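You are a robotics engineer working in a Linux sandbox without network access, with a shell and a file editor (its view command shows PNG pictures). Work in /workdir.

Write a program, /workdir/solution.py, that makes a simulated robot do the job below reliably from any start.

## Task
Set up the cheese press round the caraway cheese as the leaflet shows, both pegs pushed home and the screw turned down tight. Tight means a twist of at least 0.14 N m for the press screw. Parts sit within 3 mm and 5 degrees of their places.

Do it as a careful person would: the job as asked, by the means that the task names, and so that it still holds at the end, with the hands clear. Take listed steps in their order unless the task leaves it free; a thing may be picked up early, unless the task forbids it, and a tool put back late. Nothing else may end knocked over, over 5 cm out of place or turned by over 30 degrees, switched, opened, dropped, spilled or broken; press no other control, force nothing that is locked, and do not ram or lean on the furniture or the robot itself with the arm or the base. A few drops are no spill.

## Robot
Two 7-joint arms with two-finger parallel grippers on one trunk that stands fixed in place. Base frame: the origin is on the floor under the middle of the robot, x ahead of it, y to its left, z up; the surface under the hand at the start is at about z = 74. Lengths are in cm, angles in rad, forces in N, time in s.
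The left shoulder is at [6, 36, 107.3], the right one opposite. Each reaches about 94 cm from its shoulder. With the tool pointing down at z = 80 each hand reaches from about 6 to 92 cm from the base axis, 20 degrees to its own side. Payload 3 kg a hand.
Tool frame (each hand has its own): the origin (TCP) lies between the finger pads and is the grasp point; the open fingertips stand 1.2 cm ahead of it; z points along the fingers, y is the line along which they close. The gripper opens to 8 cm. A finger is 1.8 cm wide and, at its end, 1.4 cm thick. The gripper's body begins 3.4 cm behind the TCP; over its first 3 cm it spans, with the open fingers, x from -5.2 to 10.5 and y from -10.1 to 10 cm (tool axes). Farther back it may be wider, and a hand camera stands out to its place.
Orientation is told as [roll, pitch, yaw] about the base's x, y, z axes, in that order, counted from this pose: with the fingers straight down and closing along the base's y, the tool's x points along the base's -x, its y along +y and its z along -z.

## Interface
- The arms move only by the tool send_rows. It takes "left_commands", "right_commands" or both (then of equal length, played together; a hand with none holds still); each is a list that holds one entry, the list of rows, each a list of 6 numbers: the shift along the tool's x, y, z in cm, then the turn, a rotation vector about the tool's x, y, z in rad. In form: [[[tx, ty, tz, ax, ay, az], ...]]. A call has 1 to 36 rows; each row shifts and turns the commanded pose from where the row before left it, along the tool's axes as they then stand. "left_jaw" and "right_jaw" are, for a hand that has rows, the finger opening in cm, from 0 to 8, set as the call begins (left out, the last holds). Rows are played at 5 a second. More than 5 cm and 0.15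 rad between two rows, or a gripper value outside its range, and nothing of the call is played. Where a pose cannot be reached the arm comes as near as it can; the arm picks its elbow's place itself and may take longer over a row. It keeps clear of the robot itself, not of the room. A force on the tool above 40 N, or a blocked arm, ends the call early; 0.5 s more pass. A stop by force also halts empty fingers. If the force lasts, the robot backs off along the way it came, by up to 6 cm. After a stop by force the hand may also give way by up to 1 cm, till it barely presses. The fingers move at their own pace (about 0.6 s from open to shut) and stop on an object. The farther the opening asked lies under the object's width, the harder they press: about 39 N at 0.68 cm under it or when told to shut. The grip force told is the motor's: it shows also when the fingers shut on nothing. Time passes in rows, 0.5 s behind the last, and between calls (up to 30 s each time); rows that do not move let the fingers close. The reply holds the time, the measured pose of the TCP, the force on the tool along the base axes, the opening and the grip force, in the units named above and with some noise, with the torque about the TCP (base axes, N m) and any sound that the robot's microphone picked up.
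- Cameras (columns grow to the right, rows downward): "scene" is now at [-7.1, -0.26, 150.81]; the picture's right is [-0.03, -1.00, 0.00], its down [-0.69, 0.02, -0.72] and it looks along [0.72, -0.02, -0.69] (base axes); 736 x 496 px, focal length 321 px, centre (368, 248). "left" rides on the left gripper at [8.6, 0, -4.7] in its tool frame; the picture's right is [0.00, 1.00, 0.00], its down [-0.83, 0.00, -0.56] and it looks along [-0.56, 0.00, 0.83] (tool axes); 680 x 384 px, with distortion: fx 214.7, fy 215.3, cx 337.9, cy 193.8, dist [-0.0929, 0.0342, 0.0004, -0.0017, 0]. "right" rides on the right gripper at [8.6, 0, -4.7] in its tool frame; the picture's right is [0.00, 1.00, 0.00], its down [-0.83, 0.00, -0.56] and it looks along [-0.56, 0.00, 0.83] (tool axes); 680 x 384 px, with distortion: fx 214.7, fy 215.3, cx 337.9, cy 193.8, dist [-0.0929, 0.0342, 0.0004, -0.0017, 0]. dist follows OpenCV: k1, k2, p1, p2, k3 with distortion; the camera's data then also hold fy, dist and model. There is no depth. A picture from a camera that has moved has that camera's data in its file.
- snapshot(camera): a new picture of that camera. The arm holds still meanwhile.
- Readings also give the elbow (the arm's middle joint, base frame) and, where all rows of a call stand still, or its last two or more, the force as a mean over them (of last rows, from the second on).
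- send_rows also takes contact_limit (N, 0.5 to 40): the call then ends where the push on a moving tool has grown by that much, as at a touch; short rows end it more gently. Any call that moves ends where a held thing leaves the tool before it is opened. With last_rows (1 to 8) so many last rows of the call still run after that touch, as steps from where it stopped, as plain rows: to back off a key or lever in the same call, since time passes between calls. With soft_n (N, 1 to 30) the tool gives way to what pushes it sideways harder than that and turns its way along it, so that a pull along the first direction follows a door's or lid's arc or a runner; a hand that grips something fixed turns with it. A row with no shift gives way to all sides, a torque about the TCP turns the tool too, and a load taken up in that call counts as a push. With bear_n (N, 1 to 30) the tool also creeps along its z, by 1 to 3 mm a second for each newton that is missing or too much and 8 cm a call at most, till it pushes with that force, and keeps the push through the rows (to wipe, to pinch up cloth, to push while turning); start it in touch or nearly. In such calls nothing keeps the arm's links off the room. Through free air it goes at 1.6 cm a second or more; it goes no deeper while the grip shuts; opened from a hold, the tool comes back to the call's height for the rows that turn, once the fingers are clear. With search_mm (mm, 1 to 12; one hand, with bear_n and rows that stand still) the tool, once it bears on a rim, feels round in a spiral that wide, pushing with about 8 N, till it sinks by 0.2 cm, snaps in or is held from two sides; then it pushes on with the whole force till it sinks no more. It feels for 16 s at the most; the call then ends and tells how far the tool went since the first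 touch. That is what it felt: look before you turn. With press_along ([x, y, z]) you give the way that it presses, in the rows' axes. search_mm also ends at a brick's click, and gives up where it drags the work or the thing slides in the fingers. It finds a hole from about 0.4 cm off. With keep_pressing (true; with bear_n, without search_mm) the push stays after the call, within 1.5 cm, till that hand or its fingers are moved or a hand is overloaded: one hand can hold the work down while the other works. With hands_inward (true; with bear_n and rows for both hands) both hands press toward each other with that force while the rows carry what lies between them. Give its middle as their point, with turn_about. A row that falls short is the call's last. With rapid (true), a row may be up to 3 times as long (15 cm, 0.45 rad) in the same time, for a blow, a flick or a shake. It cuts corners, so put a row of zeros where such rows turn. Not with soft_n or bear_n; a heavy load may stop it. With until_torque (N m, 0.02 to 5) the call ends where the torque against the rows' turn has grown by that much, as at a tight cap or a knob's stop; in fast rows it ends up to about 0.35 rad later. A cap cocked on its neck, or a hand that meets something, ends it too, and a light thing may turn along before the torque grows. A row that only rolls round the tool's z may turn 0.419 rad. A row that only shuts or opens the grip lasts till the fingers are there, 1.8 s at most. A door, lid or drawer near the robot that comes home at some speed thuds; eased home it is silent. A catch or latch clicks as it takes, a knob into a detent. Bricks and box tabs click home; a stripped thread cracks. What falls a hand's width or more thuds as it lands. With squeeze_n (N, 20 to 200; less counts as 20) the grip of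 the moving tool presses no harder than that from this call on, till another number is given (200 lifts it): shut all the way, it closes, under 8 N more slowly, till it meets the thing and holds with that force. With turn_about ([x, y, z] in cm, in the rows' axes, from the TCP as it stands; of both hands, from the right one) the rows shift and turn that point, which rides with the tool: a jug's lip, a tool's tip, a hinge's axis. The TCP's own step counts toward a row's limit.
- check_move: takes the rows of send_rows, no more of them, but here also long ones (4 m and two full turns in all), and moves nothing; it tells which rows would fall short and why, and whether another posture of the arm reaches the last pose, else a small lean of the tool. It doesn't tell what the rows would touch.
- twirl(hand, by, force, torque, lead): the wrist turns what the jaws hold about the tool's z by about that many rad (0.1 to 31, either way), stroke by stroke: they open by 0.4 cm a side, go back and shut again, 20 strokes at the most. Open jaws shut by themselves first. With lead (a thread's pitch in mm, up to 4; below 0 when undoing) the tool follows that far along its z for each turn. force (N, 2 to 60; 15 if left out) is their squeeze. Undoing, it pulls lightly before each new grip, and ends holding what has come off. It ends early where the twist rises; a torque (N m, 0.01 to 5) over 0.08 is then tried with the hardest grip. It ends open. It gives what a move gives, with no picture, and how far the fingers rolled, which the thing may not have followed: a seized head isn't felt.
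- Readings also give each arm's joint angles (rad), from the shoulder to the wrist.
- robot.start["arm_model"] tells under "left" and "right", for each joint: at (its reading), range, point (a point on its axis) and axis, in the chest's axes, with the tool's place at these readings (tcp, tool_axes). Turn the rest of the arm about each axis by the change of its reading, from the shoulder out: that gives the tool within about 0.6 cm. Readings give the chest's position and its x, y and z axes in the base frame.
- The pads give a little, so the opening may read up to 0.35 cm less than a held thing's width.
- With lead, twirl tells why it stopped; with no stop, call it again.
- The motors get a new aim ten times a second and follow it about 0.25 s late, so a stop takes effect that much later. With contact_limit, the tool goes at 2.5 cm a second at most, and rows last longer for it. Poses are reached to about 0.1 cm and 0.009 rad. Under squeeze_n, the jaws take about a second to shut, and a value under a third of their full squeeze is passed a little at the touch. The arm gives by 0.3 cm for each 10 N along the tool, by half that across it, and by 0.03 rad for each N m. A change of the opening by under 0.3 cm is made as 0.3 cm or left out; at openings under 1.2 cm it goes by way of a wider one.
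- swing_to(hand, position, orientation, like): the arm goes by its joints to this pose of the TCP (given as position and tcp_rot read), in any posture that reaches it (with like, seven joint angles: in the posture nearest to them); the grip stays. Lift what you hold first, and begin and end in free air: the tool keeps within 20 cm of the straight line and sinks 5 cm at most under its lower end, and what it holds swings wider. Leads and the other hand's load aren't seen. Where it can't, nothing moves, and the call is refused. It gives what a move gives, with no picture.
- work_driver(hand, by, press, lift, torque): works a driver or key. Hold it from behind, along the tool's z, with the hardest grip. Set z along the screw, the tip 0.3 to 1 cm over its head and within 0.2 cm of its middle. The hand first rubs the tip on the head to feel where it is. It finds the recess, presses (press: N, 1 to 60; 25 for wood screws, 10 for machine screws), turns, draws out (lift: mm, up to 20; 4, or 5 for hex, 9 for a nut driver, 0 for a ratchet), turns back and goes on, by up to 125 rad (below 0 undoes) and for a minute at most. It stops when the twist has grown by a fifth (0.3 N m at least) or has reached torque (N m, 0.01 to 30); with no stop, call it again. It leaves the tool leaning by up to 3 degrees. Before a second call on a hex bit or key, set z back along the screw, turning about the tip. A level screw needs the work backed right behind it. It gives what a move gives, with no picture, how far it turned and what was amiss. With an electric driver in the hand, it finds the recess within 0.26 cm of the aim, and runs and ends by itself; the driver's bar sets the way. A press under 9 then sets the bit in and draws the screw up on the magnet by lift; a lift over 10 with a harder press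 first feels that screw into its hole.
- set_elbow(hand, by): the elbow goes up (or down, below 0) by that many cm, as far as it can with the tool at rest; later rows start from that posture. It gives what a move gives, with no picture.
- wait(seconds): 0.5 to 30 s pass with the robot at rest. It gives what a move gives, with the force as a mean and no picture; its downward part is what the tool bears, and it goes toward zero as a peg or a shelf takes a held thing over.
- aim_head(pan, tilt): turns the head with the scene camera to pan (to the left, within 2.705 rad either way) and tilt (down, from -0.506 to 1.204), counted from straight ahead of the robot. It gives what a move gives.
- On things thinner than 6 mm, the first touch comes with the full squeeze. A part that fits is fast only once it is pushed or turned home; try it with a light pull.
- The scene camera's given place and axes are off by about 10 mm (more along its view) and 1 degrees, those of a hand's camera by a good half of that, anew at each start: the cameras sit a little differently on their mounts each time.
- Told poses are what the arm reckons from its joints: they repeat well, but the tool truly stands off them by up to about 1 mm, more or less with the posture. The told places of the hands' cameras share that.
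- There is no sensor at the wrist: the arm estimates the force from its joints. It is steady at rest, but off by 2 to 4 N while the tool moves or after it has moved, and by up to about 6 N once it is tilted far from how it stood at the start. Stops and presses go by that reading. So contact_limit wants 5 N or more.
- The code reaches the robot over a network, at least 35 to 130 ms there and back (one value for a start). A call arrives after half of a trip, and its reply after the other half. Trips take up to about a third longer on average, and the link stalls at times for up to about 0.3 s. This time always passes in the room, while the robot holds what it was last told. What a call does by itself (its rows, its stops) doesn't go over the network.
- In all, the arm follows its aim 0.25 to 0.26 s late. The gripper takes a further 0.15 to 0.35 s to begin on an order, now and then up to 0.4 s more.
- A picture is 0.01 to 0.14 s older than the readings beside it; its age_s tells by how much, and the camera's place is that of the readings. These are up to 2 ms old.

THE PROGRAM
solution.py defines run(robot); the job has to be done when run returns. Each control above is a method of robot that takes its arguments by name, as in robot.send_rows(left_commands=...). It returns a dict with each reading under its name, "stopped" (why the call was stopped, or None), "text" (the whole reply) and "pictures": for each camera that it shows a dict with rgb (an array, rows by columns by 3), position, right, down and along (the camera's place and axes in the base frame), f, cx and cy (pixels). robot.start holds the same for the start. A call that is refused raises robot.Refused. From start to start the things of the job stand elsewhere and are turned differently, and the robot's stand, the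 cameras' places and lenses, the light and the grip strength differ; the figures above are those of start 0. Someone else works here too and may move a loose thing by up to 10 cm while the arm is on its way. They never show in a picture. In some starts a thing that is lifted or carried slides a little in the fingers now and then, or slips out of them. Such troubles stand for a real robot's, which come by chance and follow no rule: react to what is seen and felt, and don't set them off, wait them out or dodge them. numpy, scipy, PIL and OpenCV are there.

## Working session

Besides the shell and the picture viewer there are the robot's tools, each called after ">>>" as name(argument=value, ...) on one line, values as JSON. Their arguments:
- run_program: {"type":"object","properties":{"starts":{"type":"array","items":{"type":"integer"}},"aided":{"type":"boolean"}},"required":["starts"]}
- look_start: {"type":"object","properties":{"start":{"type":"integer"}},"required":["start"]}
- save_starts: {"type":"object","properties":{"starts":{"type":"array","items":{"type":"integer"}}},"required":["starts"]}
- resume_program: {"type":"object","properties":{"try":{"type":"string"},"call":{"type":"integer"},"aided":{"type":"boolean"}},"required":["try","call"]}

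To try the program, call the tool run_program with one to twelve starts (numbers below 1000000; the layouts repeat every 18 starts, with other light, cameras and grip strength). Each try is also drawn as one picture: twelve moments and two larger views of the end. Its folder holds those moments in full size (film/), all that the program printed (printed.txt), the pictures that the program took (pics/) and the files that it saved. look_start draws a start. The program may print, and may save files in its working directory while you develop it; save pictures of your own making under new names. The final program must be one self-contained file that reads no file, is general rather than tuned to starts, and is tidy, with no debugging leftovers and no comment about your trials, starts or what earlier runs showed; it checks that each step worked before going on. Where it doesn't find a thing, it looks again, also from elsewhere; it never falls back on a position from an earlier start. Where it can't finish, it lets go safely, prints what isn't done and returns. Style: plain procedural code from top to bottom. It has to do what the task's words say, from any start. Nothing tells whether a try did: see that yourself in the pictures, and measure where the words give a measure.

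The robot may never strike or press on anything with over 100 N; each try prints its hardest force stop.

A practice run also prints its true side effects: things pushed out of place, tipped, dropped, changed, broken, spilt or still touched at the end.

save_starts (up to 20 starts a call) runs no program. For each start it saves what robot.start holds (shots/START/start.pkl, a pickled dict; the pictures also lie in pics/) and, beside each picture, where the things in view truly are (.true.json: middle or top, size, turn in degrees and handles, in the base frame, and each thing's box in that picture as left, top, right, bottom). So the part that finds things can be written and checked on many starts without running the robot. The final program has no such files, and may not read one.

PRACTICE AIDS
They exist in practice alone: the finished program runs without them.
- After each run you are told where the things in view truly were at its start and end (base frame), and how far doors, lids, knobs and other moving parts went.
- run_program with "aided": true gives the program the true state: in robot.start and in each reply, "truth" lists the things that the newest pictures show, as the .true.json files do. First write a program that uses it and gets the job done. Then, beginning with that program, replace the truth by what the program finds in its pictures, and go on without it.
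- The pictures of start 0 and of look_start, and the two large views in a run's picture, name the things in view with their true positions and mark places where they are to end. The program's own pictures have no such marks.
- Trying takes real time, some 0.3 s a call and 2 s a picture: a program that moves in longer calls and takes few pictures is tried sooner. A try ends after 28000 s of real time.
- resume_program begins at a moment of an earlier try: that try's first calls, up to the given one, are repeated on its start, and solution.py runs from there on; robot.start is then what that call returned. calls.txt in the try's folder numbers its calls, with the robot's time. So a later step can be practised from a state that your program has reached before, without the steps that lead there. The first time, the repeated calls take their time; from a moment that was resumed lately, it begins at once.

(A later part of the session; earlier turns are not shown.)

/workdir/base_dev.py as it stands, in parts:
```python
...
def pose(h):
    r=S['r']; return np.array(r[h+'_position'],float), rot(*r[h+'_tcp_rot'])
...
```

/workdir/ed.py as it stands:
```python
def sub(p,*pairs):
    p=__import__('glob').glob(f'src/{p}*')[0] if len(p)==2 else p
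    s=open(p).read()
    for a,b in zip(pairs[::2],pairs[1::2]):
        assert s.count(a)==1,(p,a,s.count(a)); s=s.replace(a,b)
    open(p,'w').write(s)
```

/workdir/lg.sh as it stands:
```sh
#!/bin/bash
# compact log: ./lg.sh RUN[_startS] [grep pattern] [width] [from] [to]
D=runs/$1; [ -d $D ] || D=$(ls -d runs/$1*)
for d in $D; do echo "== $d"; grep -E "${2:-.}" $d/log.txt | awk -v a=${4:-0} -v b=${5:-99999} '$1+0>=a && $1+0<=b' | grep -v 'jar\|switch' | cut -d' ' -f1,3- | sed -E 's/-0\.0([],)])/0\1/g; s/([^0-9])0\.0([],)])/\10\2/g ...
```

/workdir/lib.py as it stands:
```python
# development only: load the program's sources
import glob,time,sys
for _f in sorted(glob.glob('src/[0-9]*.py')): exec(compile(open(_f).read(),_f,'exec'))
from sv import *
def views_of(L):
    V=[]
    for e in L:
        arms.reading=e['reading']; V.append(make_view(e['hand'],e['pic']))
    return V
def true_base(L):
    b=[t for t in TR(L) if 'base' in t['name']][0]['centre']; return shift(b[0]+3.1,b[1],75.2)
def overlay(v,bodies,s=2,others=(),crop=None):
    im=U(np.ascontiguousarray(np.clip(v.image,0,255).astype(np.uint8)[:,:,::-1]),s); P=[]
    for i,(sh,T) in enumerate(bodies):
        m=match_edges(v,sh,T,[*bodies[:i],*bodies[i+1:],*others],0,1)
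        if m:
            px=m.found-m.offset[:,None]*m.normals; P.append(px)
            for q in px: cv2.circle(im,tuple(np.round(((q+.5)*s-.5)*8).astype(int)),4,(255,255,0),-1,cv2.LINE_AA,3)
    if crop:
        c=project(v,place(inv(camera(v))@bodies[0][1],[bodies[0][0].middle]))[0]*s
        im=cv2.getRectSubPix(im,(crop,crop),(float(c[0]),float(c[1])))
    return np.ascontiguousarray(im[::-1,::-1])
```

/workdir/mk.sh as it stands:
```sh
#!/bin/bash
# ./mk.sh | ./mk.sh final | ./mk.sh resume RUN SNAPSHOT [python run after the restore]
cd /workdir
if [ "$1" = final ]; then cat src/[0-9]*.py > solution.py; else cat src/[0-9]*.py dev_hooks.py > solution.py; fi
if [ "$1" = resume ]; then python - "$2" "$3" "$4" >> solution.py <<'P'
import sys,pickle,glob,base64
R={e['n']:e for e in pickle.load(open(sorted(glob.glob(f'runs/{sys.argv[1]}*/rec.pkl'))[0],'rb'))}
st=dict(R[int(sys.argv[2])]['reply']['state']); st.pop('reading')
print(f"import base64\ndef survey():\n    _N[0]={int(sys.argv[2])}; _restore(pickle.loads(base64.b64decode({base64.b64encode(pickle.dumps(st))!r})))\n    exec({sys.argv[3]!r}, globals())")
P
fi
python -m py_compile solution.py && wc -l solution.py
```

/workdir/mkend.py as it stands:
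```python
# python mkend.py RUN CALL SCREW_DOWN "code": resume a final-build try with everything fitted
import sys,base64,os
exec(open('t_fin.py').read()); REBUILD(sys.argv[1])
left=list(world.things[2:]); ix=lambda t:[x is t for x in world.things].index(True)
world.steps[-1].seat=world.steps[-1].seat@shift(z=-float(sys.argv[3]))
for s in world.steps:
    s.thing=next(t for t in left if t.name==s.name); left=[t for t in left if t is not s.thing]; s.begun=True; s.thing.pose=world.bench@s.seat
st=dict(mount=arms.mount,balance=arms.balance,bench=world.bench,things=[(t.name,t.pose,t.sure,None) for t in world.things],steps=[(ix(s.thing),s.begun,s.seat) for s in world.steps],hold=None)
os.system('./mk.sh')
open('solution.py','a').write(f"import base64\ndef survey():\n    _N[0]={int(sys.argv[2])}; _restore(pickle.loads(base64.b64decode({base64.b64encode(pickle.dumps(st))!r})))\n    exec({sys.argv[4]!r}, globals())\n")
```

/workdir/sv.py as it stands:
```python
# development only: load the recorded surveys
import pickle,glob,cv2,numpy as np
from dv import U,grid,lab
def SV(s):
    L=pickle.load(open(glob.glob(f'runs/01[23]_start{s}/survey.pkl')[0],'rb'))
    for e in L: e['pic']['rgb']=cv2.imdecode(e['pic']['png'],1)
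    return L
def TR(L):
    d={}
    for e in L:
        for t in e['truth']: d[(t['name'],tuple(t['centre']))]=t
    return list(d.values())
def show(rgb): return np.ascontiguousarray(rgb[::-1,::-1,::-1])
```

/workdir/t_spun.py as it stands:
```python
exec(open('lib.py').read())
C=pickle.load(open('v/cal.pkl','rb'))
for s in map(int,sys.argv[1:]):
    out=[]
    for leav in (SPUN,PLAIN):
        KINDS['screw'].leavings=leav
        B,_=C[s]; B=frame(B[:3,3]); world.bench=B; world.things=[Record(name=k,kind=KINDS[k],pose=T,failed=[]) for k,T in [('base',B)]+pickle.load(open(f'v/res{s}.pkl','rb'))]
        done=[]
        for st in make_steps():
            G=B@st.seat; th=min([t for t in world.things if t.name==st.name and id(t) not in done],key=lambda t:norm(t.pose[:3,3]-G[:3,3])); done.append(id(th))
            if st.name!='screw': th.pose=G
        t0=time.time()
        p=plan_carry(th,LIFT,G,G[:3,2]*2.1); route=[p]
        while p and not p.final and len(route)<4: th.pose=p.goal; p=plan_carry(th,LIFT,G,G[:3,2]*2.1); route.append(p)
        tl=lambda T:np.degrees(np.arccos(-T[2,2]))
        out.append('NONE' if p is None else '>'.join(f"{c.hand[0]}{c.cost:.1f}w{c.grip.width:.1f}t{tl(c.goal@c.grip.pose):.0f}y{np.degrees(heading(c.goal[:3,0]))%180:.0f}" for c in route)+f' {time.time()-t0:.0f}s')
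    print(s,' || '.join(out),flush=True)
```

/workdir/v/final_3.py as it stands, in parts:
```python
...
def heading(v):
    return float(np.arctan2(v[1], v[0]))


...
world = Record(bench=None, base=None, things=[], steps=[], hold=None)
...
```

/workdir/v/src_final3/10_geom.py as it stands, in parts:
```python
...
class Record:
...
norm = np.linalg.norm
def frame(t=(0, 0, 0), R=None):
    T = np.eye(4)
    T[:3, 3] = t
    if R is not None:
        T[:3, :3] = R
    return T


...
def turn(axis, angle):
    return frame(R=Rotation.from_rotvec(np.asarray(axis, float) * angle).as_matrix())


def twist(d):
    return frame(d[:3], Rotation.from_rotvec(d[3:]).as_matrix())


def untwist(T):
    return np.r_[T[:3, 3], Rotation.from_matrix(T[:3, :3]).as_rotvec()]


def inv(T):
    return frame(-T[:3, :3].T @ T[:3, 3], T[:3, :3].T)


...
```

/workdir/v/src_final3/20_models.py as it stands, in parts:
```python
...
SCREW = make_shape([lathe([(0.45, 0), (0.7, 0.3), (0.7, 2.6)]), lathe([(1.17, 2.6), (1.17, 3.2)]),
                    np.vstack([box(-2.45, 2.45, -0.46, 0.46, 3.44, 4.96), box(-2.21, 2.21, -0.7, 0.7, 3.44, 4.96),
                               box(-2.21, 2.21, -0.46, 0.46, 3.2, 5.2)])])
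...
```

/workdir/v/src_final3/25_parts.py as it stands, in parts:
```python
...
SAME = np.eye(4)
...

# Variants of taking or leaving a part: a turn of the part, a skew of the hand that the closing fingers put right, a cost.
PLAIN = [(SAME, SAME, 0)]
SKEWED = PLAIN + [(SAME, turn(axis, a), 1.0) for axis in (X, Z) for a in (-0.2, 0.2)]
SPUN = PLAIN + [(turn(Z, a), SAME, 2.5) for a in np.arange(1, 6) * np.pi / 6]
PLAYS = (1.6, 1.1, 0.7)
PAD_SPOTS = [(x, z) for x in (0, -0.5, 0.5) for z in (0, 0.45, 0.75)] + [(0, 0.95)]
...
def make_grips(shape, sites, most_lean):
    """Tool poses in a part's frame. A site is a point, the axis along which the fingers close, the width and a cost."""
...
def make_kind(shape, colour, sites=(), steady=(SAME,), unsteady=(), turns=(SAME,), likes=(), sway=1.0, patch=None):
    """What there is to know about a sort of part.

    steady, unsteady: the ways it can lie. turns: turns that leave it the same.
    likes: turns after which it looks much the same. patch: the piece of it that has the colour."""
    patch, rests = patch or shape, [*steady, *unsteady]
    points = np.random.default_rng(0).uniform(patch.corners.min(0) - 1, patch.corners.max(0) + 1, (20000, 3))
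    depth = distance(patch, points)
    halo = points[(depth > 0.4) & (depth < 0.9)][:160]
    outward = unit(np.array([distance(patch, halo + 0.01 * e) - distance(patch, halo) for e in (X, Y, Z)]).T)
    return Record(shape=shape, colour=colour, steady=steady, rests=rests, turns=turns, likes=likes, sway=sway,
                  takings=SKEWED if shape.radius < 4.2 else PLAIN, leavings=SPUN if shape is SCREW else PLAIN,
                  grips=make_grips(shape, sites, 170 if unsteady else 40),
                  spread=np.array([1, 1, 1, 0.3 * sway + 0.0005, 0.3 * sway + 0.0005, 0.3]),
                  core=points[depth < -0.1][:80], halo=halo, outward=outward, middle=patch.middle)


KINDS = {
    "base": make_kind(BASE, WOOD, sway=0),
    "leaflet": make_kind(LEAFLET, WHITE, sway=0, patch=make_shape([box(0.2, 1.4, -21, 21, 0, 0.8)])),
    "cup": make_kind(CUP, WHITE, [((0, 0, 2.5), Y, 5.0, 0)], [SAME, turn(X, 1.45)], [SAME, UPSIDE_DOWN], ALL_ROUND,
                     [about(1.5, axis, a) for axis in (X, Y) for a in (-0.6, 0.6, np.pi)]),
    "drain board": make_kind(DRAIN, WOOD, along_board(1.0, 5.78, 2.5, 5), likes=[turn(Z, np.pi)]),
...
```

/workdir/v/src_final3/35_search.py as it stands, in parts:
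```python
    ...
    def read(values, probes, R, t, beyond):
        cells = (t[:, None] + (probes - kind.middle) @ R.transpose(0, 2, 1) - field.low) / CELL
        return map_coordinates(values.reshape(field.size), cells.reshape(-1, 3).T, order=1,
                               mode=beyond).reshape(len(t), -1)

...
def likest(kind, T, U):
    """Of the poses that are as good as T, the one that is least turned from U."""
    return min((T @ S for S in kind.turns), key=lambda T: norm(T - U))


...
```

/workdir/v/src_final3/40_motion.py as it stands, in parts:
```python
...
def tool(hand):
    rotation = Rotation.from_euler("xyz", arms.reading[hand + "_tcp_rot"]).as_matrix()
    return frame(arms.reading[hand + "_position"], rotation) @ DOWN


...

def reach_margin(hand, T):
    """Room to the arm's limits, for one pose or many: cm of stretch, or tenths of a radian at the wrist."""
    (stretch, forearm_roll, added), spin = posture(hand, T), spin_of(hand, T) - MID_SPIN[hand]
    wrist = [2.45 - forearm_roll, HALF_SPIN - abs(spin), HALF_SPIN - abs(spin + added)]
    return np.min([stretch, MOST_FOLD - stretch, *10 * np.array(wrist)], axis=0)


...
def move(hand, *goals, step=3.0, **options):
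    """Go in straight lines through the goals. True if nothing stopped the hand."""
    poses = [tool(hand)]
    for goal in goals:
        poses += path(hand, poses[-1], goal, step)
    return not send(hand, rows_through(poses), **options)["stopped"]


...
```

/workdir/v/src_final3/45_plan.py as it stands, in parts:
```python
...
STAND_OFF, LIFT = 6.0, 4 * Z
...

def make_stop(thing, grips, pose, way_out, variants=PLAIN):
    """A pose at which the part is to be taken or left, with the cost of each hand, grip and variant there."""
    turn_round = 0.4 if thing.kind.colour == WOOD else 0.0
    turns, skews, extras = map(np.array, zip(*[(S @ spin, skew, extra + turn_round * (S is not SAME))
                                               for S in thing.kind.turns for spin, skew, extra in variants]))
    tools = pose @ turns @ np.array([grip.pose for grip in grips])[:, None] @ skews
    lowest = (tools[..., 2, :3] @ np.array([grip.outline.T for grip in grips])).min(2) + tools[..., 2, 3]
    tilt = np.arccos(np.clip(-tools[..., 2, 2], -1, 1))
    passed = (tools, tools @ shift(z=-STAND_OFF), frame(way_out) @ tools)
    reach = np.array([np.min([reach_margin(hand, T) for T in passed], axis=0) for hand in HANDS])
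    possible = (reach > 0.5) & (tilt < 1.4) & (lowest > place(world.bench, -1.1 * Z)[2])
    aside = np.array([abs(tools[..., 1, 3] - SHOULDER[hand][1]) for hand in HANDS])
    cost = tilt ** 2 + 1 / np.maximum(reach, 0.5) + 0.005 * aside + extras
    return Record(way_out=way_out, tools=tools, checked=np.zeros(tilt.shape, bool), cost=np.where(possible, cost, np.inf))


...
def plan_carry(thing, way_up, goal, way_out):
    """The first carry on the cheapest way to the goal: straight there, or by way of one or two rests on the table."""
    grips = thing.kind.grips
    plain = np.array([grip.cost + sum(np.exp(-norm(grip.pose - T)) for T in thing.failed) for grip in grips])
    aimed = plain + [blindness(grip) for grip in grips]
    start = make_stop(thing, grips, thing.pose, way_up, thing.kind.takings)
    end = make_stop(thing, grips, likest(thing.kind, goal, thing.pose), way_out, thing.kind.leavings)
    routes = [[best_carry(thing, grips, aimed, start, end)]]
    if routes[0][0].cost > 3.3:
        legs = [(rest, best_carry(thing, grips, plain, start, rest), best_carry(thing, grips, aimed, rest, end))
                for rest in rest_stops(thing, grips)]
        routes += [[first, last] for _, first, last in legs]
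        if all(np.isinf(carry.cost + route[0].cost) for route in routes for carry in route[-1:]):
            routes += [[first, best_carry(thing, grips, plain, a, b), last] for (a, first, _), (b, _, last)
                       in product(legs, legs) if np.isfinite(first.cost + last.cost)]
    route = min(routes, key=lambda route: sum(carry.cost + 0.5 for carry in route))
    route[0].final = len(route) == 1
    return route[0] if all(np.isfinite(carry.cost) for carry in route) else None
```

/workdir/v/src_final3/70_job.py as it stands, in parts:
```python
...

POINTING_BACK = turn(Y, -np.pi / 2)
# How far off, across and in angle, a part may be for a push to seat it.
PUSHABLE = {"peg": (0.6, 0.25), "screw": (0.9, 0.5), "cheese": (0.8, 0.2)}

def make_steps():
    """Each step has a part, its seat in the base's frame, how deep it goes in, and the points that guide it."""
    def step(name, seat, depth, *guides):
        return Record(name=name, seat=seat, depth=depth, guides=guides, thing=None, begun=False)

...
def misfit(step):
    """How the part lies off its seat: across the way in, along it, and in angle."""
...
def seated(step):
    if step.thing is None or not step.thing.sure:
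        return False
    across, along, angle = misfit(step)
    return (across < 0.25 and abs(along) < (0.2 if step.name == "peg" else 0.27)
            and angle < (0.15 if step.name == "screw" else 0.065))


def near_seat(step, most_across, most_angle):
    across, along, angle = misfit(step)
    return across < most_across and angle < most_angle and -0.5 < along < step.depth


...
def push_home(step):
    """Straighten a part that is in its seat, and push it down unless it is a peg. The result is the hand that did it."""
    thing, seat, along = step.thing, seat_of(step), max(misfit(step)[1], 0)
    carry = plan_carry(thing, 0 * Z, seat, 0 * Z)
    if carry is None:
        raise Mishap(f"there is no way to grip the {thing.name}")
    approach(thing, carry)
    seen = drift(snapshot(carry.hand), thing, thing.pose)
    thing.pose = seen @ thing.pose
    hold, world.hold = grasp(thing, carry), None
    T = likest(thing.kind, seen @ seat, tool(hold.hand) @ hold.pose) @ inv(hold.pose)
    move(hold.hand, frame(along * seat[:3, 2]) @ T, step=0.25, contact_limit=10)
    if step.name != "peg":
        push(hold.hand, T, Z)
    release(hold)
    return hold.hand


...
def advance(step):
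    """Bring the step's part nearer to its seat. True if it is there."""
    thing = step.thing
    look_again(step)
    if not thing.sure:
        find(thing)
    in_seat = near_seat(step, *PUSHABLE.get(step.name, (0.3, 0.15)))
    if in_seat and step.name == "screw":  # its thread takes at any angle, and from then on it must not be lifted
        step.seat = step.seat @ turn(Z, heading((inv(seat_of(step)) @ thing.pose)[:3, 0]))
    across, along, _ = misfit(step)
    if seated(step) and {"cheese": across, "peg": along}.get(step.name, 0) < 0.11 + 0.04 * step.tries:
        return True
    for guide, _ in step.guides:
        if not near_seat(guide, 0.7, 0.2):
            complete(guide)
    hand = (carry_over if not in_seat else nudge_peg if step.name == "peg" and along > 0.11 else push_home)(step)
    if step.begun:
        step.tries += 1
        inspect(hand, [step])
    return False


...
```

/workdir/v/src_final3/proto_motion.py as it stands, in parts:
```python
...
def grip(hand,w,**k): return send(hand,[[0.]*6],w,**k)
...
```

>>> resume_program(try="054_start144", call=265, aided=true)

```text
start 144: the program ran to its end; ended at 593 s after 25 calls; force stops 0; side effects: none; picture: runs/057_start144/film.png
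truly, at the start (base frame, cm): whey cup middle [65.0, -28.0, 76.7], turned -90.0 degrees; drain board middle [56.4, 24.5, 76.6], turned -90.0 degrees; press post middle [73.0, -15.5, 81.7], turned -90.0 degrees; press post middle [73.0, -22.0, 81.7], turned -90.0 degrees; caraway cheese middle [65.0, -18.0, 76.9], turned -90.0 degrees; pressing board middle [73.5, 24.5, 76.6], turned -90.0 degrees; press crossbar middle [66.0, 24.5, 76.9], turned -90.0 degrees; press peg middle [55.5, -16.0, 76.8], turned -90.0 degrees; press peg middle [55.5, -23.0, 76.8], turned -90.0 degrees; press screw middle [75.5, -38.1, 75.3], turned 11.0 degrees; cheese press base middle [61.9, 1.0, 78.2], turned -90.0 degrees; dark work board middle [64.0, 1.0, 75.9], turned -90.0 degrees
truly, at the end (base frame, cm): whey cup middle [58.3, 1.1, 78.3], turned -128.0 degrees; drain board middle [63.9, 1.0, 81.0], turned -90.0 degrees; press post middle [65.0, 9.1, 84.3], turned -90.0 degrees; press post middle [65.1, -7.0, 84.3], turned -90.0 degrees; caraway cheese middle [65.0, 0.9, 83.3], turned -90.0 degrees; pressing board middle [64.9, 1.0, 85.6], turned -89.0 degrees; press crossbar middle [65.1, 1.0, 87.9], turned -90.0 degrees; press peg middle [64.6, 9.0, 89.2], turned -88.0 degrees; press peg middle [64.7, -7.0, 89.2], turned -92.0 degrees; press screw middle [65.1, 1.0, 90.0], turned -152.0 degrees
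Giving up: test.
Not done: screw not tight.
```

```bash
cd /workdir && ./lg.sh 057 "TEST|MISHAP|Error|stop" 220; python3 -c "
import pickle; s=pickle.load(open('shots/0/start.pkl','rb')); m=s['arm_model']['right']; print(str(m)[:60]); print([j['range'] for j in (m['joints'] if isinstance(m,dict) and 'joints' in m else m)])"
```

```text
== runs/057_start144
267 TEST right 40 4.6 [-.079,-.064,-.003,.002,-.002,.002] [1.02,.45,-.5,1.97,-.78,.25,1.33] [20.0,-21.0,133.0]
268 TEST down [.042,.016,-.014,-.001,0,.001] [1.03,.48,-.52,1.97,-.79,.22,1.36] [1.0,-2.0,0]
270 TEST right 50 .3 [-.049,.036,-.056,0,.002,0] [.99,.45,-.48,1.94,-1.37,.27,1.88] [20.0,-21.0,133.0]
271 TEST down [.041,-.024,.085,0,.002,0] [1.0,.49,-.49,1.93,-1.41,.26,1.95] [1.0,0,-1.0]
273 TEST right 60 -2.3 [.009,-.104,.038,-.002,-.007,-.006] [1.65,1.0,-1.33,1.99,-1.06,-.18,2.08] [12.0,-8.0,123.0]
274 TEST down [-.002,.096,-.084,0,.003,.004] [1.65,1.02,-1.29,2.03,-.84,-.19,1.9] [1.0,-1.0,0]
278 TEST left 40 4.3 [.059,-.034,-.119,.005,.002,-.003] [.58,.38,-.06,1.98,-1.11,.34,1.52] [23.0,26.0,134.0]
279 TEST down [.092,.056,.061,-.001,0,.005] [.59,.41,-.08,1.97,-1.15,.33,1.56] [-3.0,2.0,2.0]
280 TEST left 50 -.1 [-.169,-.064,-.052,.004,0,.001] [.7,.39,-.19,1.96,-1.53,.34,1.94] [22.0,25.0,133.0]
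281 TEST down [.094,.016,.038,-.004,.004,-.005] [.71,.42,-.19,1.96,-1.57,.35,2.0] [-3.0,2.0,2.0]
283 TEST left 60 -2.7 [.015,-.034,.007,-.003,-.007,0] [1.67,.99,-1.26,2.15,-.37,-.23,1.42] [11.0,8.0,123.0]
284 TEST down [-.025,.046,-.004,.004,.001,.004] [1.65,1.01,-1.24,2.14,-.36,-.26,1.42] [-3.0,3.0,5.0]
284 TEST range 
{'at': [0.10838, -0.25395, 0.11903, 2.29371, 0.03386, 1.1018Traceback (most recent call last):
  File "<string>", line 2, in <module>
    import pickle; s=pickle.load(open('shots/0/start.pkl','rb')); m=s['arm_model']['right']; print(str(m)[:60]); print([j['range'] for j in (m['joints'] if isinstance(m,dict) and 'joints' in m else m)])
                                                                                                                        ~^^^^^^^^^
TypeError: string indices must be integers, not 'str'
```

```bash
cd /workdir && export OMP_NUM_THREADS=1 OPENBLAS_NUM_THREADS=1; python - <<'E'
from ed import sub
import glob
def where(t): return [f[4:6] for f in glob.glob('src/[0-9]*.py') if t in open(f).read()][0]
def S(old,new): sub(where(old),old,new)
S('''# Variants of taking or leaving a part: a turn of the part, a skew of the hand that the closing fingers put right, a cost.
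PLAIN = [(SAME, SAME, 0)]
SKEWED = PLAIN + [(SAME, turn(axis, a), 1.0) for axis in (X, Z) for a in (-0.2, 0.2)]
SPUN = PLAIN + [(turn(Z, a), SAME, 2.5) for a in np.arange(1, 6) * np.pi / 6]
''','''# Variants of taking a part: a skew of the hand that the closing fingers put right, and a cost.
PLAIN = [(SAME, 0)]
SKEWED = PLAIN + [(turn(axis, a), 1.0) for axis in (X, Z) for a in (-0.2, 0.2)]
''')
S('''takings=SKEWED if shape.radius < 4.2 else PLAIN, leavings=SPUN if shape is SCREW else PLAIN,
                  grips=make_grips(shape, sites, 170 if unsteady else 40),
''','''takings=SKEWED if shape.radius < 4.2 else PLAIN, grips=make_grips(shape, sites, 170 if unsteady else 40),
''')
S('''def reach_margin(hand, T):
    """Room to the arm's limits, for one pose or many: cm of stretch, or tenths of a radian at the wrist."""
''','''def reach_margin(hand, T, elbow_help=0.0):
    """Room to the arm's limits, for one pose or many: cm of stretch, or tenths of a radian at the wrist.

    elbow_help is the further spin that the arm may gain by swinging its elbow."""
''')
S('HALF_SPIN - abs(spin + added)]','HALF_SPIN + elbow_help - abs(spin + added)]')
S('def make_stop(thing, grips, pose, way_out, variants=PLAIN):','def make_stop(thing, grips, pose, way_out, variants=PLAIN, elbow_help=0.0):')
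S('''zip(*[(S @ spin, skew, extra + turn_round * (S is not SAME))
                                               for S in thing.kind.turns for spin, skew, extra in variants]))''','''zip(*[(S, skew, extra + turn_round * (S is not SAME))
                                               for S in thing.kind.turns for skew, extra in variants]))''')
S('reach_margin(hand, T) for T in passed','reach_margin(hand, T, elbow_help) for T in passed')
S('''    end = make_stop(thing, grips, likest(thing.kind, goal, thing.pose), way_out, thing.kind.leavings)
''','''    end = make_stop(thing, grips, likest(thing.kind, goal, thing.pose), way_out, elbow_help=0.22 * (thing.name == "screw"))
''')
S('''    if in_seat and step.name == "screw":  # its thread takes at any angle, and from then on it must not be lifted
''','''    if in_seat and step.name == "screw" and not cocked(step):  # its thread has taken: it must not be lifted or turned back
''')
S('''def near_seat(step, most_across, most_angle):''','''def cocked(step):
    return step.name == "screw" and misfit(step)[2] > COCKED


def near_seat(step, most_across, most_angle):''')
S('angle < (0.15 if step.name == "screw" else 0.065))','angle < (COCKED if step.name == "screw" else 0.065))')
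S('''POINTING_BACK = turn(Y, -np.pi / 2)
''','''POINTING_BACK = turn(Y, -np.pi / 2)
COCKED = 0.15
''')
S('''    T = likest(thing.kind, seen @ seat, tool(hold.hand) @ hold.pose) @ inv(hold.pose)
''','''    T = likest(thing.kind, seen @ seat, tool(hold.hand) @ hold.pose) @ inv(hold.pose)
    if cocked(step):  # the screw ends at the angle at which its thread takes, so it is turned before it is righted
        move(hold.hand, tool(hold.hand) @ hold.pose @ turn(Z, untwist(inv(tool(hold.hand) @ hold.pose) @ T @ hold.pose)[5])
             @ inv(hold.pose), step=0.25, contact_limit=10)
''')
E
sed -i 's/for leav in (SPUN,PLAIN):/for leav in (0,):/; s/KINDS\[.screw.\].leavings=leav/pass/' t_spun.py
(python t_spun.py 0 1 2 3 4 5 6 7 8 > v/a.txt & python t_spun.py 9 10 11 12 13 14 15 16 17 > v/b.txt; wait); cat v/a.txt v/b.txt
```

```text
0 r1.2w1.4t3y30>r4.6w5.0t50y90 10s
1 r0.9w1.4t10y90 0s
2 r1.3w1.4t20y90 0s
3 r1.7w1.4t3y30>r4.0w5.0t50y90 12s
4 r1.8w1.4t3y30>r3.8w5.0t50y90 11s
5 r2.6w1.4t47y30>r3.8w5.0t50y90 9s
6 r3.6w1.4t3y30>r3.8w5.0t50y90 12s
7 r4.5w5.0t60y90 8s
8 r1.0w1.4t10y90 0s
9 r1.2w1.4t10y90 1s
10 r1.9w5.0t3y30>r3.8w5.0t50y90 13s
11 r1.2w1.4t3y30>r3.9w5.0t50y90 10s
12 r0.8w1.4t0y90 0s
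13 r2.7w1.4t23y30>r3.9w5.0t50y90 10s
14 r1.2w1.4t3y30>r4.6w5.0t50y90 11s
15 r3.7w1.4t3y30>r3.8w5.0t50y90 10s
16 r2.1w5.0t7y30>r3.8w5.0t50y90 14s
17 r1.0w1.4t10y90 0s
```

```bash
cd /workdir && export OMP_NUM_THREADS=1 OPENBLAS_NUM_THREADS=1; python - <<'E'
from ed import sub
import glob
def where(t): return [f[4:6] for f in glob.glob('src/[0-9]*.py') if t in open(f).read()][0]
def S(old,new): sub(where(old),old,new)
S('''    T = likest(thing.kind, seen @ seat, tool(hold.hand) @ hold.pose) @ inv(hold.pose)
    if cocked(step):  # the screw ends at the angle at which its thread takes, so it is turned before it is righted
        move(hold.hand, tool(hold.hand) @ hold.pose @ turn(Z, untwist(inv(tool(hold.hand) @ hold.pose) @ T @ hold.pose)[5])
             @ inv(hold.pose), step=0.25, contact_limit=10)
''','''    held = tool(hold.hand) @ hold.pose
    goal = likest(thing.kind, seen @ seat, held)
    if cocked(step):  # the screw ends at the angle at which its thread takes, so it is turned before it is righted
        move(hold.hand, held @ turn(Z, heading((inv(held) @ goal)[:3, 0])) @ inv(hold.pose), step=0.25, contact_limit=10)
    T = goal @ inv(hold.pose)
''')
S("# its thread has taken: it must not be lifted or turned back","# its thread has taken, and it stays at this angle")
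S('''    end = make_stop(thing, grips, likest(thing.kind, goal, thing.pose), way_out, elbow_help=0.22 * (thing.name == "screw"))
''','''    elbow_help = 0.22 if thing.name == "screw" else 0.0  # taken lying, it can only be stood up with a sharply bent wrist
    end = make_stop(thing, grips, likest(thing.kind, goal, thing.pose), way_out, elbow_help=elbow_help)
''')
E
cat > mk146.py <<'E'
import os,sys
os.system('''python mkend.py 054_start146 374 0 "s=world.steps[-1]; s.thing.sure=False"''')
E
python mk146.py; sed -n 369,376p runs/054_start146/calls.txt | tr '\n' ';'
```

```text
1656 solution.py
369 698.7 s set_elbow;370 700.7 s send_rows;371 700.8 s snapshot;372 703.5 s send_rows;373 704.7 s send_rows;374 707.9 s send_rows;375 712.5 s send_rows;376 712.6 s snapshot;
```

>>> resume_program(try="054_start146", call=374, aided=true)

```text
start 146: the program ran to its end; ended at 1043 s after 187 calls; force stops 0; side effects: none; picture: runs/058_start146/film.png
truly, at the start (base frame, cm): whey cup middle [73.3, -25.8, 76.1], turned -7.0 degrees; drain board middle [61.4, 34.5, 76.6], turned -90.0 degrees; press post middle [78.0, -5.5, 81.7], turned -90.0 degrees; press post middle [78.0, -12.0, 81.7], turned -90.0 degrees; caraway cheese middle [70.0, -8.0, 76.9], turned -90.0 degrees; pressing board middle [78.5, 34.5, 76.6], turned -90.0 degrees; press crossbar middle [71.0, 34.5, 76.9], turned -90.0 degrees; press peg middle [60.5, -6.0, 76.8], turned -90.0 degrees; press peg middle [60.5, -13.0, 76.8], turned -90.0 degrees; press screw middle [80.7, -17.2, 77.8], turned 137.0 degrees; cheese press base middle [66.9, 11.0, 78.2], turned -90.0 degrees; dark work board middle [69.0, 11.0, 75.9], turned -90.0 degrees
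truly, at the end (base frame, cm): whey cup middle [63.4, 11.1, 78.3], turned 71.0 degrees; drain board middle [69.1, 11.0, 81.0], turned -90.0 degrees; press post middle [70.1, 19.0, 84.3], turned -90.0 degrees; press post middle [70.0, 2.9, 84.3], turned -90.0 degrees; caraway cheese middle [70.1, 11.1, 83.3], turned -89.0 degrees; pressing board middle [70.1, 11.0, 85.6], turned -91.0 degrees; press crossbar middle [70.1, 11.0, 87.9], turned -91.0 degrees; press peg middle [69.7, 19.0, 89.2], turned -90.0 degrees; press peg middle [69.5, 3.0, 89.2], turned -91.0 degrees; press screw middle [70.1, 11.0, 88.8], turned -90.0 degrees
truly, parts that move: work kitchen light switch turns from 0 (shut) to 14 (open) degrees: 14 at the start, 14 to 14 on the way, 14 at the end; hall light switch turns from 0 (shut) to 14 (open) degrees: 14 at the start, 14 to 14 on the way, 14 at the end
screw: turned down with a twist of 0.66 N m
The press is set up and tight.
```

```bash
cd /workdir && ./lg.sh 058 . 150 | grep -v "truth press p\|truth press cro\|drift" | head -40
```

```text
== runs/058_start146
381 inspect scr?[.15,.03,.02]
389 found screw [.26,.25,14.72] [.03,.22,.97]
389 PLAN screw [('left',1.6,1.4,0)] 
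393 picked 1.4 1.4 [.04,.02,-.05,0,0,0]
396 push short -.11 [.05,.02,-.11] [-1.0,2.0,5.0]
400 truth press screw [.06,-.18,14.93] (-90.0,0)
406 inspect scr[.01,-.05,.01]
486 wind left 13 -.11 .5
488 truth press screw [-.04,-.18,13.83] (-61.0,0)
492 inspect peg[.05,.61,.06] peg[.07,.89,.04] scr[.0,.01,.01]
502 inspect peg[.02,-.04,.0]
513 inspect peg[.05,-.05,.01]
550 leave -.006
554 truth press screw [.06,-.08,13.73] (-90.0,0)
558 inspect cup[.11,.06,.01] dra[.03,.09,.01] pos[.06,.03,.01] pos[.05,.01,.01] che[.09,.08,.0] cro[.05,.05,.01] peg[.05,-.06,.01] peg[.09,.03,.03] sc
561 end 650 s real
```

```bash
cd /workdir && ./mk.sh final && awk 'length>125' solution.py | wc -l && grep -cE "open\(|truth|pickle|base64|SPUN|leavings" solution.py; cp solution.py v/final_4.py; md5sum solution.py; diff v/final_3.py solution.py | grep -c '^[<>]'
```

```text
1581 solution.py
0
0
3f2b8f91773beafae55c4f4d853fd9e7  solution.py
44
```

>>> run_program(starts=[162,158,169,156,157,159])

```text
start 162: the program ran to its end; ended at 1113 s after 610 calls; force stops 0; side effects: none; picture: runs/059_start162/film.png
truly, at the start (base frame, cm): whey cup middle [65.0, -28.0, 76.7], turned -90.0 degrees; drain board middle [56.4, 24.5, 76.6], turned -90.0 degrees; press post middle [73.0, -15.5, 81.7], turned -90.0 degrees; press post middle [73.0, -22.0, 81.7], turned -90.0 degrees; caraway cheese middle [65.0, -18.0, 76.9], turned -90.0 degrees; pressing board middle [73.5, 24.5, 76.6], turned -90.0 degrees; press crossbar middle [66.0, 24.5, 76.9], turned -90.0 degrees; press peg middle [55.5, -16.0, 76.8], turned -90.0 degrees; press peg middle [55.5, -23.0, 76.8], turned -90.0 degrees; press screw middle [75.5, -38.1, 75.3], turned 11.0 degrees; cheese press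 base middle [61.9, 1.0, 78.2], turned -90.0 degrees; dark work board middle [64.0, 1.0, 75.9], turned -90.0 degrees; work kitchen light switch middle [90.1, 51.0, 110.0], turned to 14.0 degrees (shut 0.0, open 14.0); cheese press leaflet middle [90.7, -10.6, 87.3], turned -91.0 degrees
truly, at the end (base frame, cm): whey cup middle [58.3, 1.1, 78.3], turned -126.0 degrees; drain board middle [63.9, 1.0, 81.0], turned -91.0 degrees; press post middle [65.1, 9.0, 84.3], turned -90.0 degrees; press post middle [64.9, -7.0, 84.3], turned -91.0 degrees; caraway cheese middle [65.1, 1.0, 83.3], turned -91.0 degrees; pressing board middle [65.0, 1.0, 85.6], turned -92.0 degrees; press crossbar middle [65.0, 1.0, 87.9], turned -91.0 degrees; press peg middle [64.6, 8.9, 89.2], turned -90.0 degrees; press peg middle [64.4, -7.0, 89.2], turned -92.0 degrees; press screw middle [65.0, 1.0, 88.8], turned 87.0 degrees
truly, parts that move: work kitchen light switch turns from 0 (shut) to 14 (open) degrees: 14 at the start, 14 to 14 on the way, 14 at the end; hall light switch turns from 0 (shut) to 14 (open) degrees: 14 at the start, 14 to 14 on the way, 14 at the end
screw: turned down with a twist of 0.58 N m
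screw: turned down with a twist of 0.63 N m
screw: turned down with a twist of 0.58 N m
The press is set up and tight.

start 158: the program ran to its end; ended at 836 s after 448 calls; force stops 0; side effects: none; picture: runs/059_start158/film.png
truly, at the start (base frame, cm): whey cup middle [67.2, -38.0, 75.5], turned -105.0 degrees; drain board middle [56.4, 24.5, 76.6], turned -90.0 degrees; press post middle [73.0, -15.5, 81.7], turned -90.0 degrees; press post middle [73.0, -22.0, 81.7], turned -90.0 degrees; caraway cheese middle [65.0, -18.0, 76.9], turned -90.0 degrees; pressing board middle [73.5, 24.5, 76.6], turned -90.0 degrees; press crossbar middle [66.0, 24.5, 76.9], turned -90.0 degrees; press peg middle [55.5, -16.0, 76.8], turned -90.0 degrees; press peg middle [55.5, -23.0, 76.8], turned -90.0 degrees; press screw middle [65.2, -28.0, 76.5], turned -107.0 degrees; cheese press base middle [61.9, 1.0, 78.2], turned -90.0 degrees; dark work board middle [64.0, 1.0, 75.9], turned -90.0 degrees
truly, at the end (base frame, cm): whey cup middle [58.3, 1.1, 78.3], turned -178.0 degrees; drain board middle [64.0, 1.0, 81.0], turned -90.0 degrees; press post middle [65.1, 9.0, 84.3], turned -90.0 degrees; press post middle [64.9, -7.1, 84.3], turned -90.0 degrees; caraway cheese middle [65.1, 1.0, 83.3], turned -90.0 degrees; pressing board middle [65.0, 0.9, 85.6], turned -91.0 degrees; press crossbar middle [65.0, 1.0, 87.9], turned -91.0 degrees; press peg middle [64.6, 9.0, 89.2], turned -90.0 degrees; press peg middle [64.5, -7.0, 89.2], turned -91.0 degrees; press screw middle [65.0, 1.0, 88.8], turned 90.0 degrees
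truly, parts that move: hall light switch turns from 0 (shut) to 14 (open) degrees: 14 at the start, 14 to 14 on the way, 14 at the end
screw: turned down with a twist of 0.65 N m
The press is set up and tight.

start 169: the program ran to its end; ended at 919 s after 494 calls; force stops 0; side effects: none; picture: runs/059_start169/film.png
truly, at the start (base frame, cm): whey cup middle [65.0, -13.0, 76.7], turned -90.0 degrees; drain board middle [56.4, 39.5, 76.6], turned -90.0 degrees; press post middle [73.0, -0.5, 81.7], turned -90.0 degrees; press post middle [73.0, -7.0, 81.7], turned -90.0 degrees; caraway cheese middle [65.0, -3.0, 76.9], turned -90.0 degrees; pressing board middle [73.5, 39.5, 76.6], turned -90.0 degrees; press crossbar middle [66.0, 39.5, 76.9], turned -90.0 degrees; press peg middle [55.5, -1.0, 76.8], turned -90.0 degrees; press peg middle [55.5, -8.0, 76.8], turned -90.0 degrees; press screw middle [72.1, -21.4, 75.3], turned -4.0 degrees; cheese press base middle [61.9, 16.0, 78.2], turned -90.0 degrees; dark work board middle [64.0, 16.0, 75.9], turned -90.0 degrees
truly, at the end (base frame, cm): whey cup middle [58.3, 16.0, 78.3], turned -141.0 degrees; drain board middle [64.0, 16.1, 81.0], turned -90.0 degrees; press post middle [65.1, 23.9, 84.3], turned -91.0 degrees; press post middle [64.9, 7.9, 84.3], turned -91.0 degrees; caraway cheese middle [65.1, 15.9, 83.3], turned -91.0 degrees; pressing board middle [65.2, 16.0, 85.6], turned -91.0 degrees; press crossbar middle [65.1, 16.0, 87.9], turned -91.0 degrees; press peg middle [64.7, 24.0, 89.2], turned -90.0 degrees; press peg middle [64.5, 8.0, 89.2], turned -91.0 degrees; press screw middle [65.1, 16.0, 88.8], turned 91.0 degrees; cheese press base middle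 [61.9, 16.0, 78.2], turned -90.0 degrees; dark work board middle [64.0, 16.0, 75.9], turned -90.0 degrees
truly, parts that move: work kitchen light switch turns from 0 (shut) to 14 (open) degrees: 14 at the start, 14 to 14 on the way, 14 at the end; hall light switch turns from 0 (shut) to 14 (open) degrees: 14 at the start, 14 to 14 on the way, 14 at the end
pressing board: the left hand was stopped: stopped in row 6 (left hand): the held thing left the tool; the commanded pose is now the measured one
pressing board: the left hand was stopped: stopped in row 7 (left hand): the held thing left the tool; the commanded pose is now the measured one
screw: turned down with a twist of 0.76 N m
The press is set up and tight.

start 156: the program ran to its end; ended at 950 s after 525 calls; force stops 0; side effects: none; picture: runs/059_start156/film.png
truly, at the start (base frame, cm): whey cup middle [65.0, -28.0, 76.7], turned -90.0 degrees; drain board middle [56.4, 24.5, 76.6], turned -90.0 degrees; press post middle [73.0, -15.5, 81.7], turned -90.0 degrees; press post middle [73.0, -22.0, 81.7], turned -90.0 degrees; caraway cheese middle [65.0, -18.0, 76.9], turned -90.0 degrees; pressing board middle [73.5, 24.5, 76.6], turned -90.0 degrees; press crossbar middle [66.0, 24.5, 76.9], turned -90.0 degrees; press peg middle [55.5, -16.0, 76.8], turned -90.0 degrees; press peg middle [55.5, -23.0, 76.8], turned -90.0 degrees; press screw middle [73.0, -29.0, 77.8], turned 0.0 degrees; cheese press base middle [61.9, 1.0, 78.2], turned -90.0 degrees; dark work board middle [64.0, 1.0, 75.9], turned -90.0 degrees
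truly, at the end (base frame, cm): whey cup middle [58.2, 1.1, 78.3], turned -128.0 degrees; drain board middle [64.0, 1.1, 81.0], turned -91.0 degrees; press post middle [65.1, 9.0, 84.3], turned -90.0 degrees; press post middle [64.9, -7.0, 84.3], turned -90.0 degrees; caraway cheese middle [65.1, 1.0, 83.3], turned -90.0 degrees; pressing board middle [65.0, 1.0, 85.6], turned -92.0 degrees; press crossbar middle [65.0, 1.1, 87.9], turned -91.0 degrees; press peg middle [64.8, 9.1, 89.2], turned -92.0 degrees; press peg middle [64.4, -7.0, 89.2], turned -91.0 degrees; press screw middle [65.0, 1.1, 88.8], turned 88.0 degrees
truly, parts that move: hall light switch turns from 0 (shut) to 14 (open) degrees: 14 at the start, 14 to 14 on the way, 14 at the end
cheese: the right hand was stopped: stopped in row 5 (right hand): the held thing left the tool; the commanded pose is now the measured one
screw: turned down with a twist of 0.68 N m
screw: turned down with a twist of 0.62 N m
The press is set up and tight.

start 157: the program ran to its end; ended at 1018 s after 552 calls; force stops 0; side effects: none; picture: runs/059_start157/film.png
truly, at the start (base frame, cm): whey cup middle [70.0, -18.0, 76.7], turned -90.0 degrees; drain board middle [61.4, 34.5, 76.6], turned -90.0 degrees; press post middle [78.0, -5.5, 81.7], turned -90.0 degrees; press post middle [78.0, -12.0, 81.7], turned -90.0 degrees; caraway cheese middle [70.0, -8.0, 76.9], turned -90.0 degrees; pressing board middle [78.5, 34.5, 76.6], turned -90.0 degrees; press crossbar middle [71.0, 34.5, 76.9], turned -90.0 degrees; press peg middle [60.5, -6.0, 76.8], turned -90.0 degrees; press peg middle [60.5, -13.0, 76.8], turned -90.0 degrees; press screw middle [75.5, -26.0, 75.3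], turned -64.0 degrees; cheese press base middle [66.9, 11.0, 78.2], turned -90.0 degrees; dark work board middle [69.0, 11.0, 75.9], turned -90.0 degrees
truly, at the end (base frame, cm): whey cup middle [63.4, 11.1, 78.3], turned -116.0 degrees; drain board middle [69.0, 11.0, 81.0], turned -90.0 degrees; press post middle [70.1, 18.9, 84.3], turned -91.0 degrees; press post middle [69.9, 2.9, 84.3], turned -91.0 degrees; caraway cheese middle [70.1, 11.0, 83.3], turned -88.0 degrees; pressing board middle [70.0, 10.9, 85.6], turned -91.0 degrees; press crossbar middle [70.0, 10.8, 87.9], turned -91.0 degrees; press peg middle [69.5, 18.8, 89.2], turned -90.0 degrees; press peg middle [69.4, 2.8, 89.2], turned -92.0 degrees; press screw middle [70.0, 10.8, 88.8], turned 88.0 degrees
truly, parts that move: hall light switch turns from 0 (shut) to 14 (open) degrees: 14 at the start, 14 to 14 on the way, 14 at the end
screw: there is no way to grip the screw
screw: turned down with a twist of 0.65 N m
screw: turned down with a twist of 0.58 N m
The press is set up and tight.

start 159: the program ran to its end; ended at 921 s after 496 calls; force stops 0; side effects: none; picture: runs/059_start159/film.png
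truly, at the start (base frame, cm): whey cup middle [75.0, -23.0, 76.7], turned -90.0 degrees; drain board middle [66.4, 29.5, 76.6], turned -90.0 degrees; press post middle [83.0, -10.5, 81.7], turned -90.0 degrees; press post middle [83.0, -17.0, 81.7], turned -90.0 degrees; caraway cheese middle [75.0, -13.0, 76.9], turned -90.0 degrees; pressing board middle [83.5, 29.5, 76.6], turned -90.0 degrees; press crossbar middle [76.0, 29.5, 76.9], turned -90.0 degrees; press peg middle [65.5, -11.0, 76.8], turned -90.0 degrees; press peg middle [65.5, -18.0, 76.8], turned -90.0 degrees; press screw middle [81.0, -31.7, 75.3], turned -65.0 degrees; cheese press base middle [71.9, 6.0, 78.2], turned -90.0 degrees; dark work board middle [74.0, 6.0, 75.9], turned -90.0 degrees
truly, at the end (base frame, cm): whey cup middle [68.4, 6.1, 78.3], turned -113.0 degrees; drain board middle [74.0, 6.0, 81.0], turned -90.0 degrees; press post middle [75.1, 14.0, 84.3], turned -90.0 degrees; press post middle [74.9, -2.0, 84.3], turned -91.0 degrees; caraway cheese middle [75.0, 5.9, 83.3], turned -91.0 degrees; pressing board middle [75.1, 6.1, 85.6], turned -91.0 degrees; press crossbar middle [75.0, 6.0, 87.9], turned -91.0 degrees; press peg middle [74.6, 14.0, 89.2], turned -89.0 degrees; press peg middle [74.4, -2.0, 89.2], turned -91.0 degrees; press screw middle [75.0, 6.0, 88.8], turned 89.0 degrees
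truly, parts that move: work kitchen light switch turns from 0 (shut) to 14 (open) degrees: 14 at the start, 14 to 14 on the way, 14 at the end; hall light switch turns from 0 (shut) to 14 (open) degrees: 14 at the start, 14 to 14 on the way, 14 at the end
drain board: the left hand was stopped: stopped in row 2 (left hand): the held thing left the tool; the commanded pose is now the measured one
cheese: the right hand was stopped: stopped in row 13 (right hand): the held thing left the tool; the commanded pose is now the measured one
screw: turned down with a twist of 0.81 N m
The press is set up and tight.
```

```bash
cd /workdir; ls runs/059_start157/pics/*t.png | tail -52 | head -34 | xargs -n1 basename | sed 's/.png//; s/_left/l/; s/_right/r/' | tr '\n' ' '; echo; grep -n " wait" runs/059_start157/calls.txt | cut -d: -f2 | tr '\n' ';'; echo;  grep snapshot runs/059_start157/calls.txt | tail -52 | head -34 | cut -d' ' -f1 | tr '\n' ' '
```

```text
292r 294r 296r 298r 304r 306r 308r 312r 314r 316r 318r 320r 325r 330r 336l 338l 340l 343l 346r 350r 356r 361r 363r 365r 368l 452l 455l 458l 461l 465l 467l 469l 471l 476l 
270 530.4 s wait;550 1013.6 s wait;
253 255 257 259 265 267 269 272 274 276 278 280 284 289 295 297 299 301 304 308 313 318 320 322 325 405 408 411 413 417 419 421 423 428 
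```

```bash
cd /workdir && python3 - <<'E'
from PIL import Image, ImageDraw
names=('298_right','304_right','306_right','308_right','314_right','316_right','320_right','325_right','338_left')
W=Image.new('RGB',(3*453,3*256))
for i,n in enumerate(names):
    im=Image.open(f'runs/059_start157/pics/{n}.png').convert('RGB').resize((453,256)); ImageDraw.Draw(im).text((4,4),n,fill='yellow'); W.paste(im,((i%3)*453,(i//3)*256))
W.save('v/s157.png')
E
```

```text
(no output)
```

View /workdir/v/s157.png

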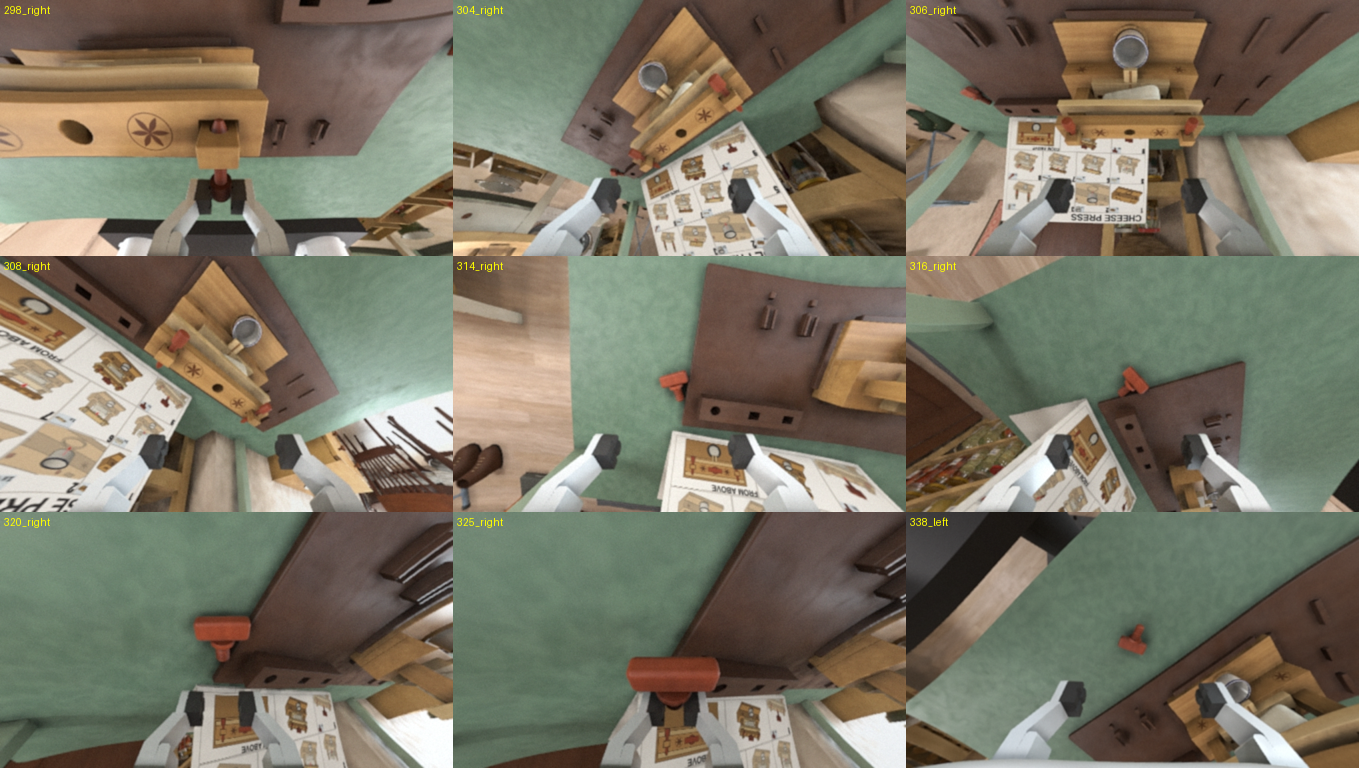

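```bash
cd /workdir && export OMP_NUM_THREADS=1 OPENBLAS_NUM_THREADS=1; cat > t_marg.py <<'E'
exec(open('lib.py').read())
C=pickle.load(open('v/cal.pkl','rb')); rng=np.random.default_rng(0)
name=sys.argv[1]; N=int(sys.argv[2])
for s in map(int,sys.argv[3:]):
    B,_=C[s]; B=frame(B[:3,3]); world.bench=B; world.things=[Record(name=k,kind=KINDS[k],pose=T,failed=[]) for k,T in [('base',B)]+pickle.load(open(f'v/res{s}.pkl','rb'))]
    done=[]
    for st in make_steps():
        G=B@st.seat; th=min([t for t in world.things if t.name==st.name and id(t) not in done],key=lambda t:norm(t.pose[:3,3]-G[:3,3])); done.append(id(th))
        if st.name==name: break
        th.pose=G
    P=th.pose; out=[]
    for i in range(N):
        M=frame(th.kind.middle); th.pose=P@M@twist(rng.normal(size=6)*[.07,.07,.07,.025,.025,.025])@inv(M)
        p=plan_carry(th,LIFT,G,G[:3,2]*(st.depth+.7))
        out.append('NONE' if p is None else f"{p.cost:.1f}w{p.grip.width:.0f}"+('' if p.final else '>'))
    print(name,s,' '.join(out),flush=True)
E
(timeout 560 python t_marg.py screw 12 13 5 > v/a.txt & timeout 560 python t_marg.py screw 10 15 6 16 > v/b.txt; wait); cat v/a.txt v/b.txt
```

```text
screw 13 2.8w1> 2.9w1> 2.5w1> 3.8w1> 2.7w1> 2.6w1> 2.9w1> 3.8w1> 3.7w1> 2.8w1> 2.2w1> 2.9w1>
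screw 5 2.7w1> 2.6w1> 2.5w1> 2.6w1> 2.7w1> 2.7w1> 2.6w1> 2.5w1> 2.6w1> 2.6w1> 2.5w1> 2.6w1>
screw 15 3.8w1> 3.4w1> 3.6w1> 3.4w1> 3.6w1> NONE 3.9w1> NONE 3.4w1> 3.4w1>
screw 6 3.9w1> 3.4w1> 3.6w5> 3.3w5> 3.3w1> 3.3w1> 3.5w1> 3.8w1> 3.4w1> 3.7w1>
screw 16 1.9w5> 2.0w1> 2.0w1> 1.8w1> 2.1w5> 2.1w5> 1.8w5> 1.9w1> 2.1w1> 2.2w5>
```

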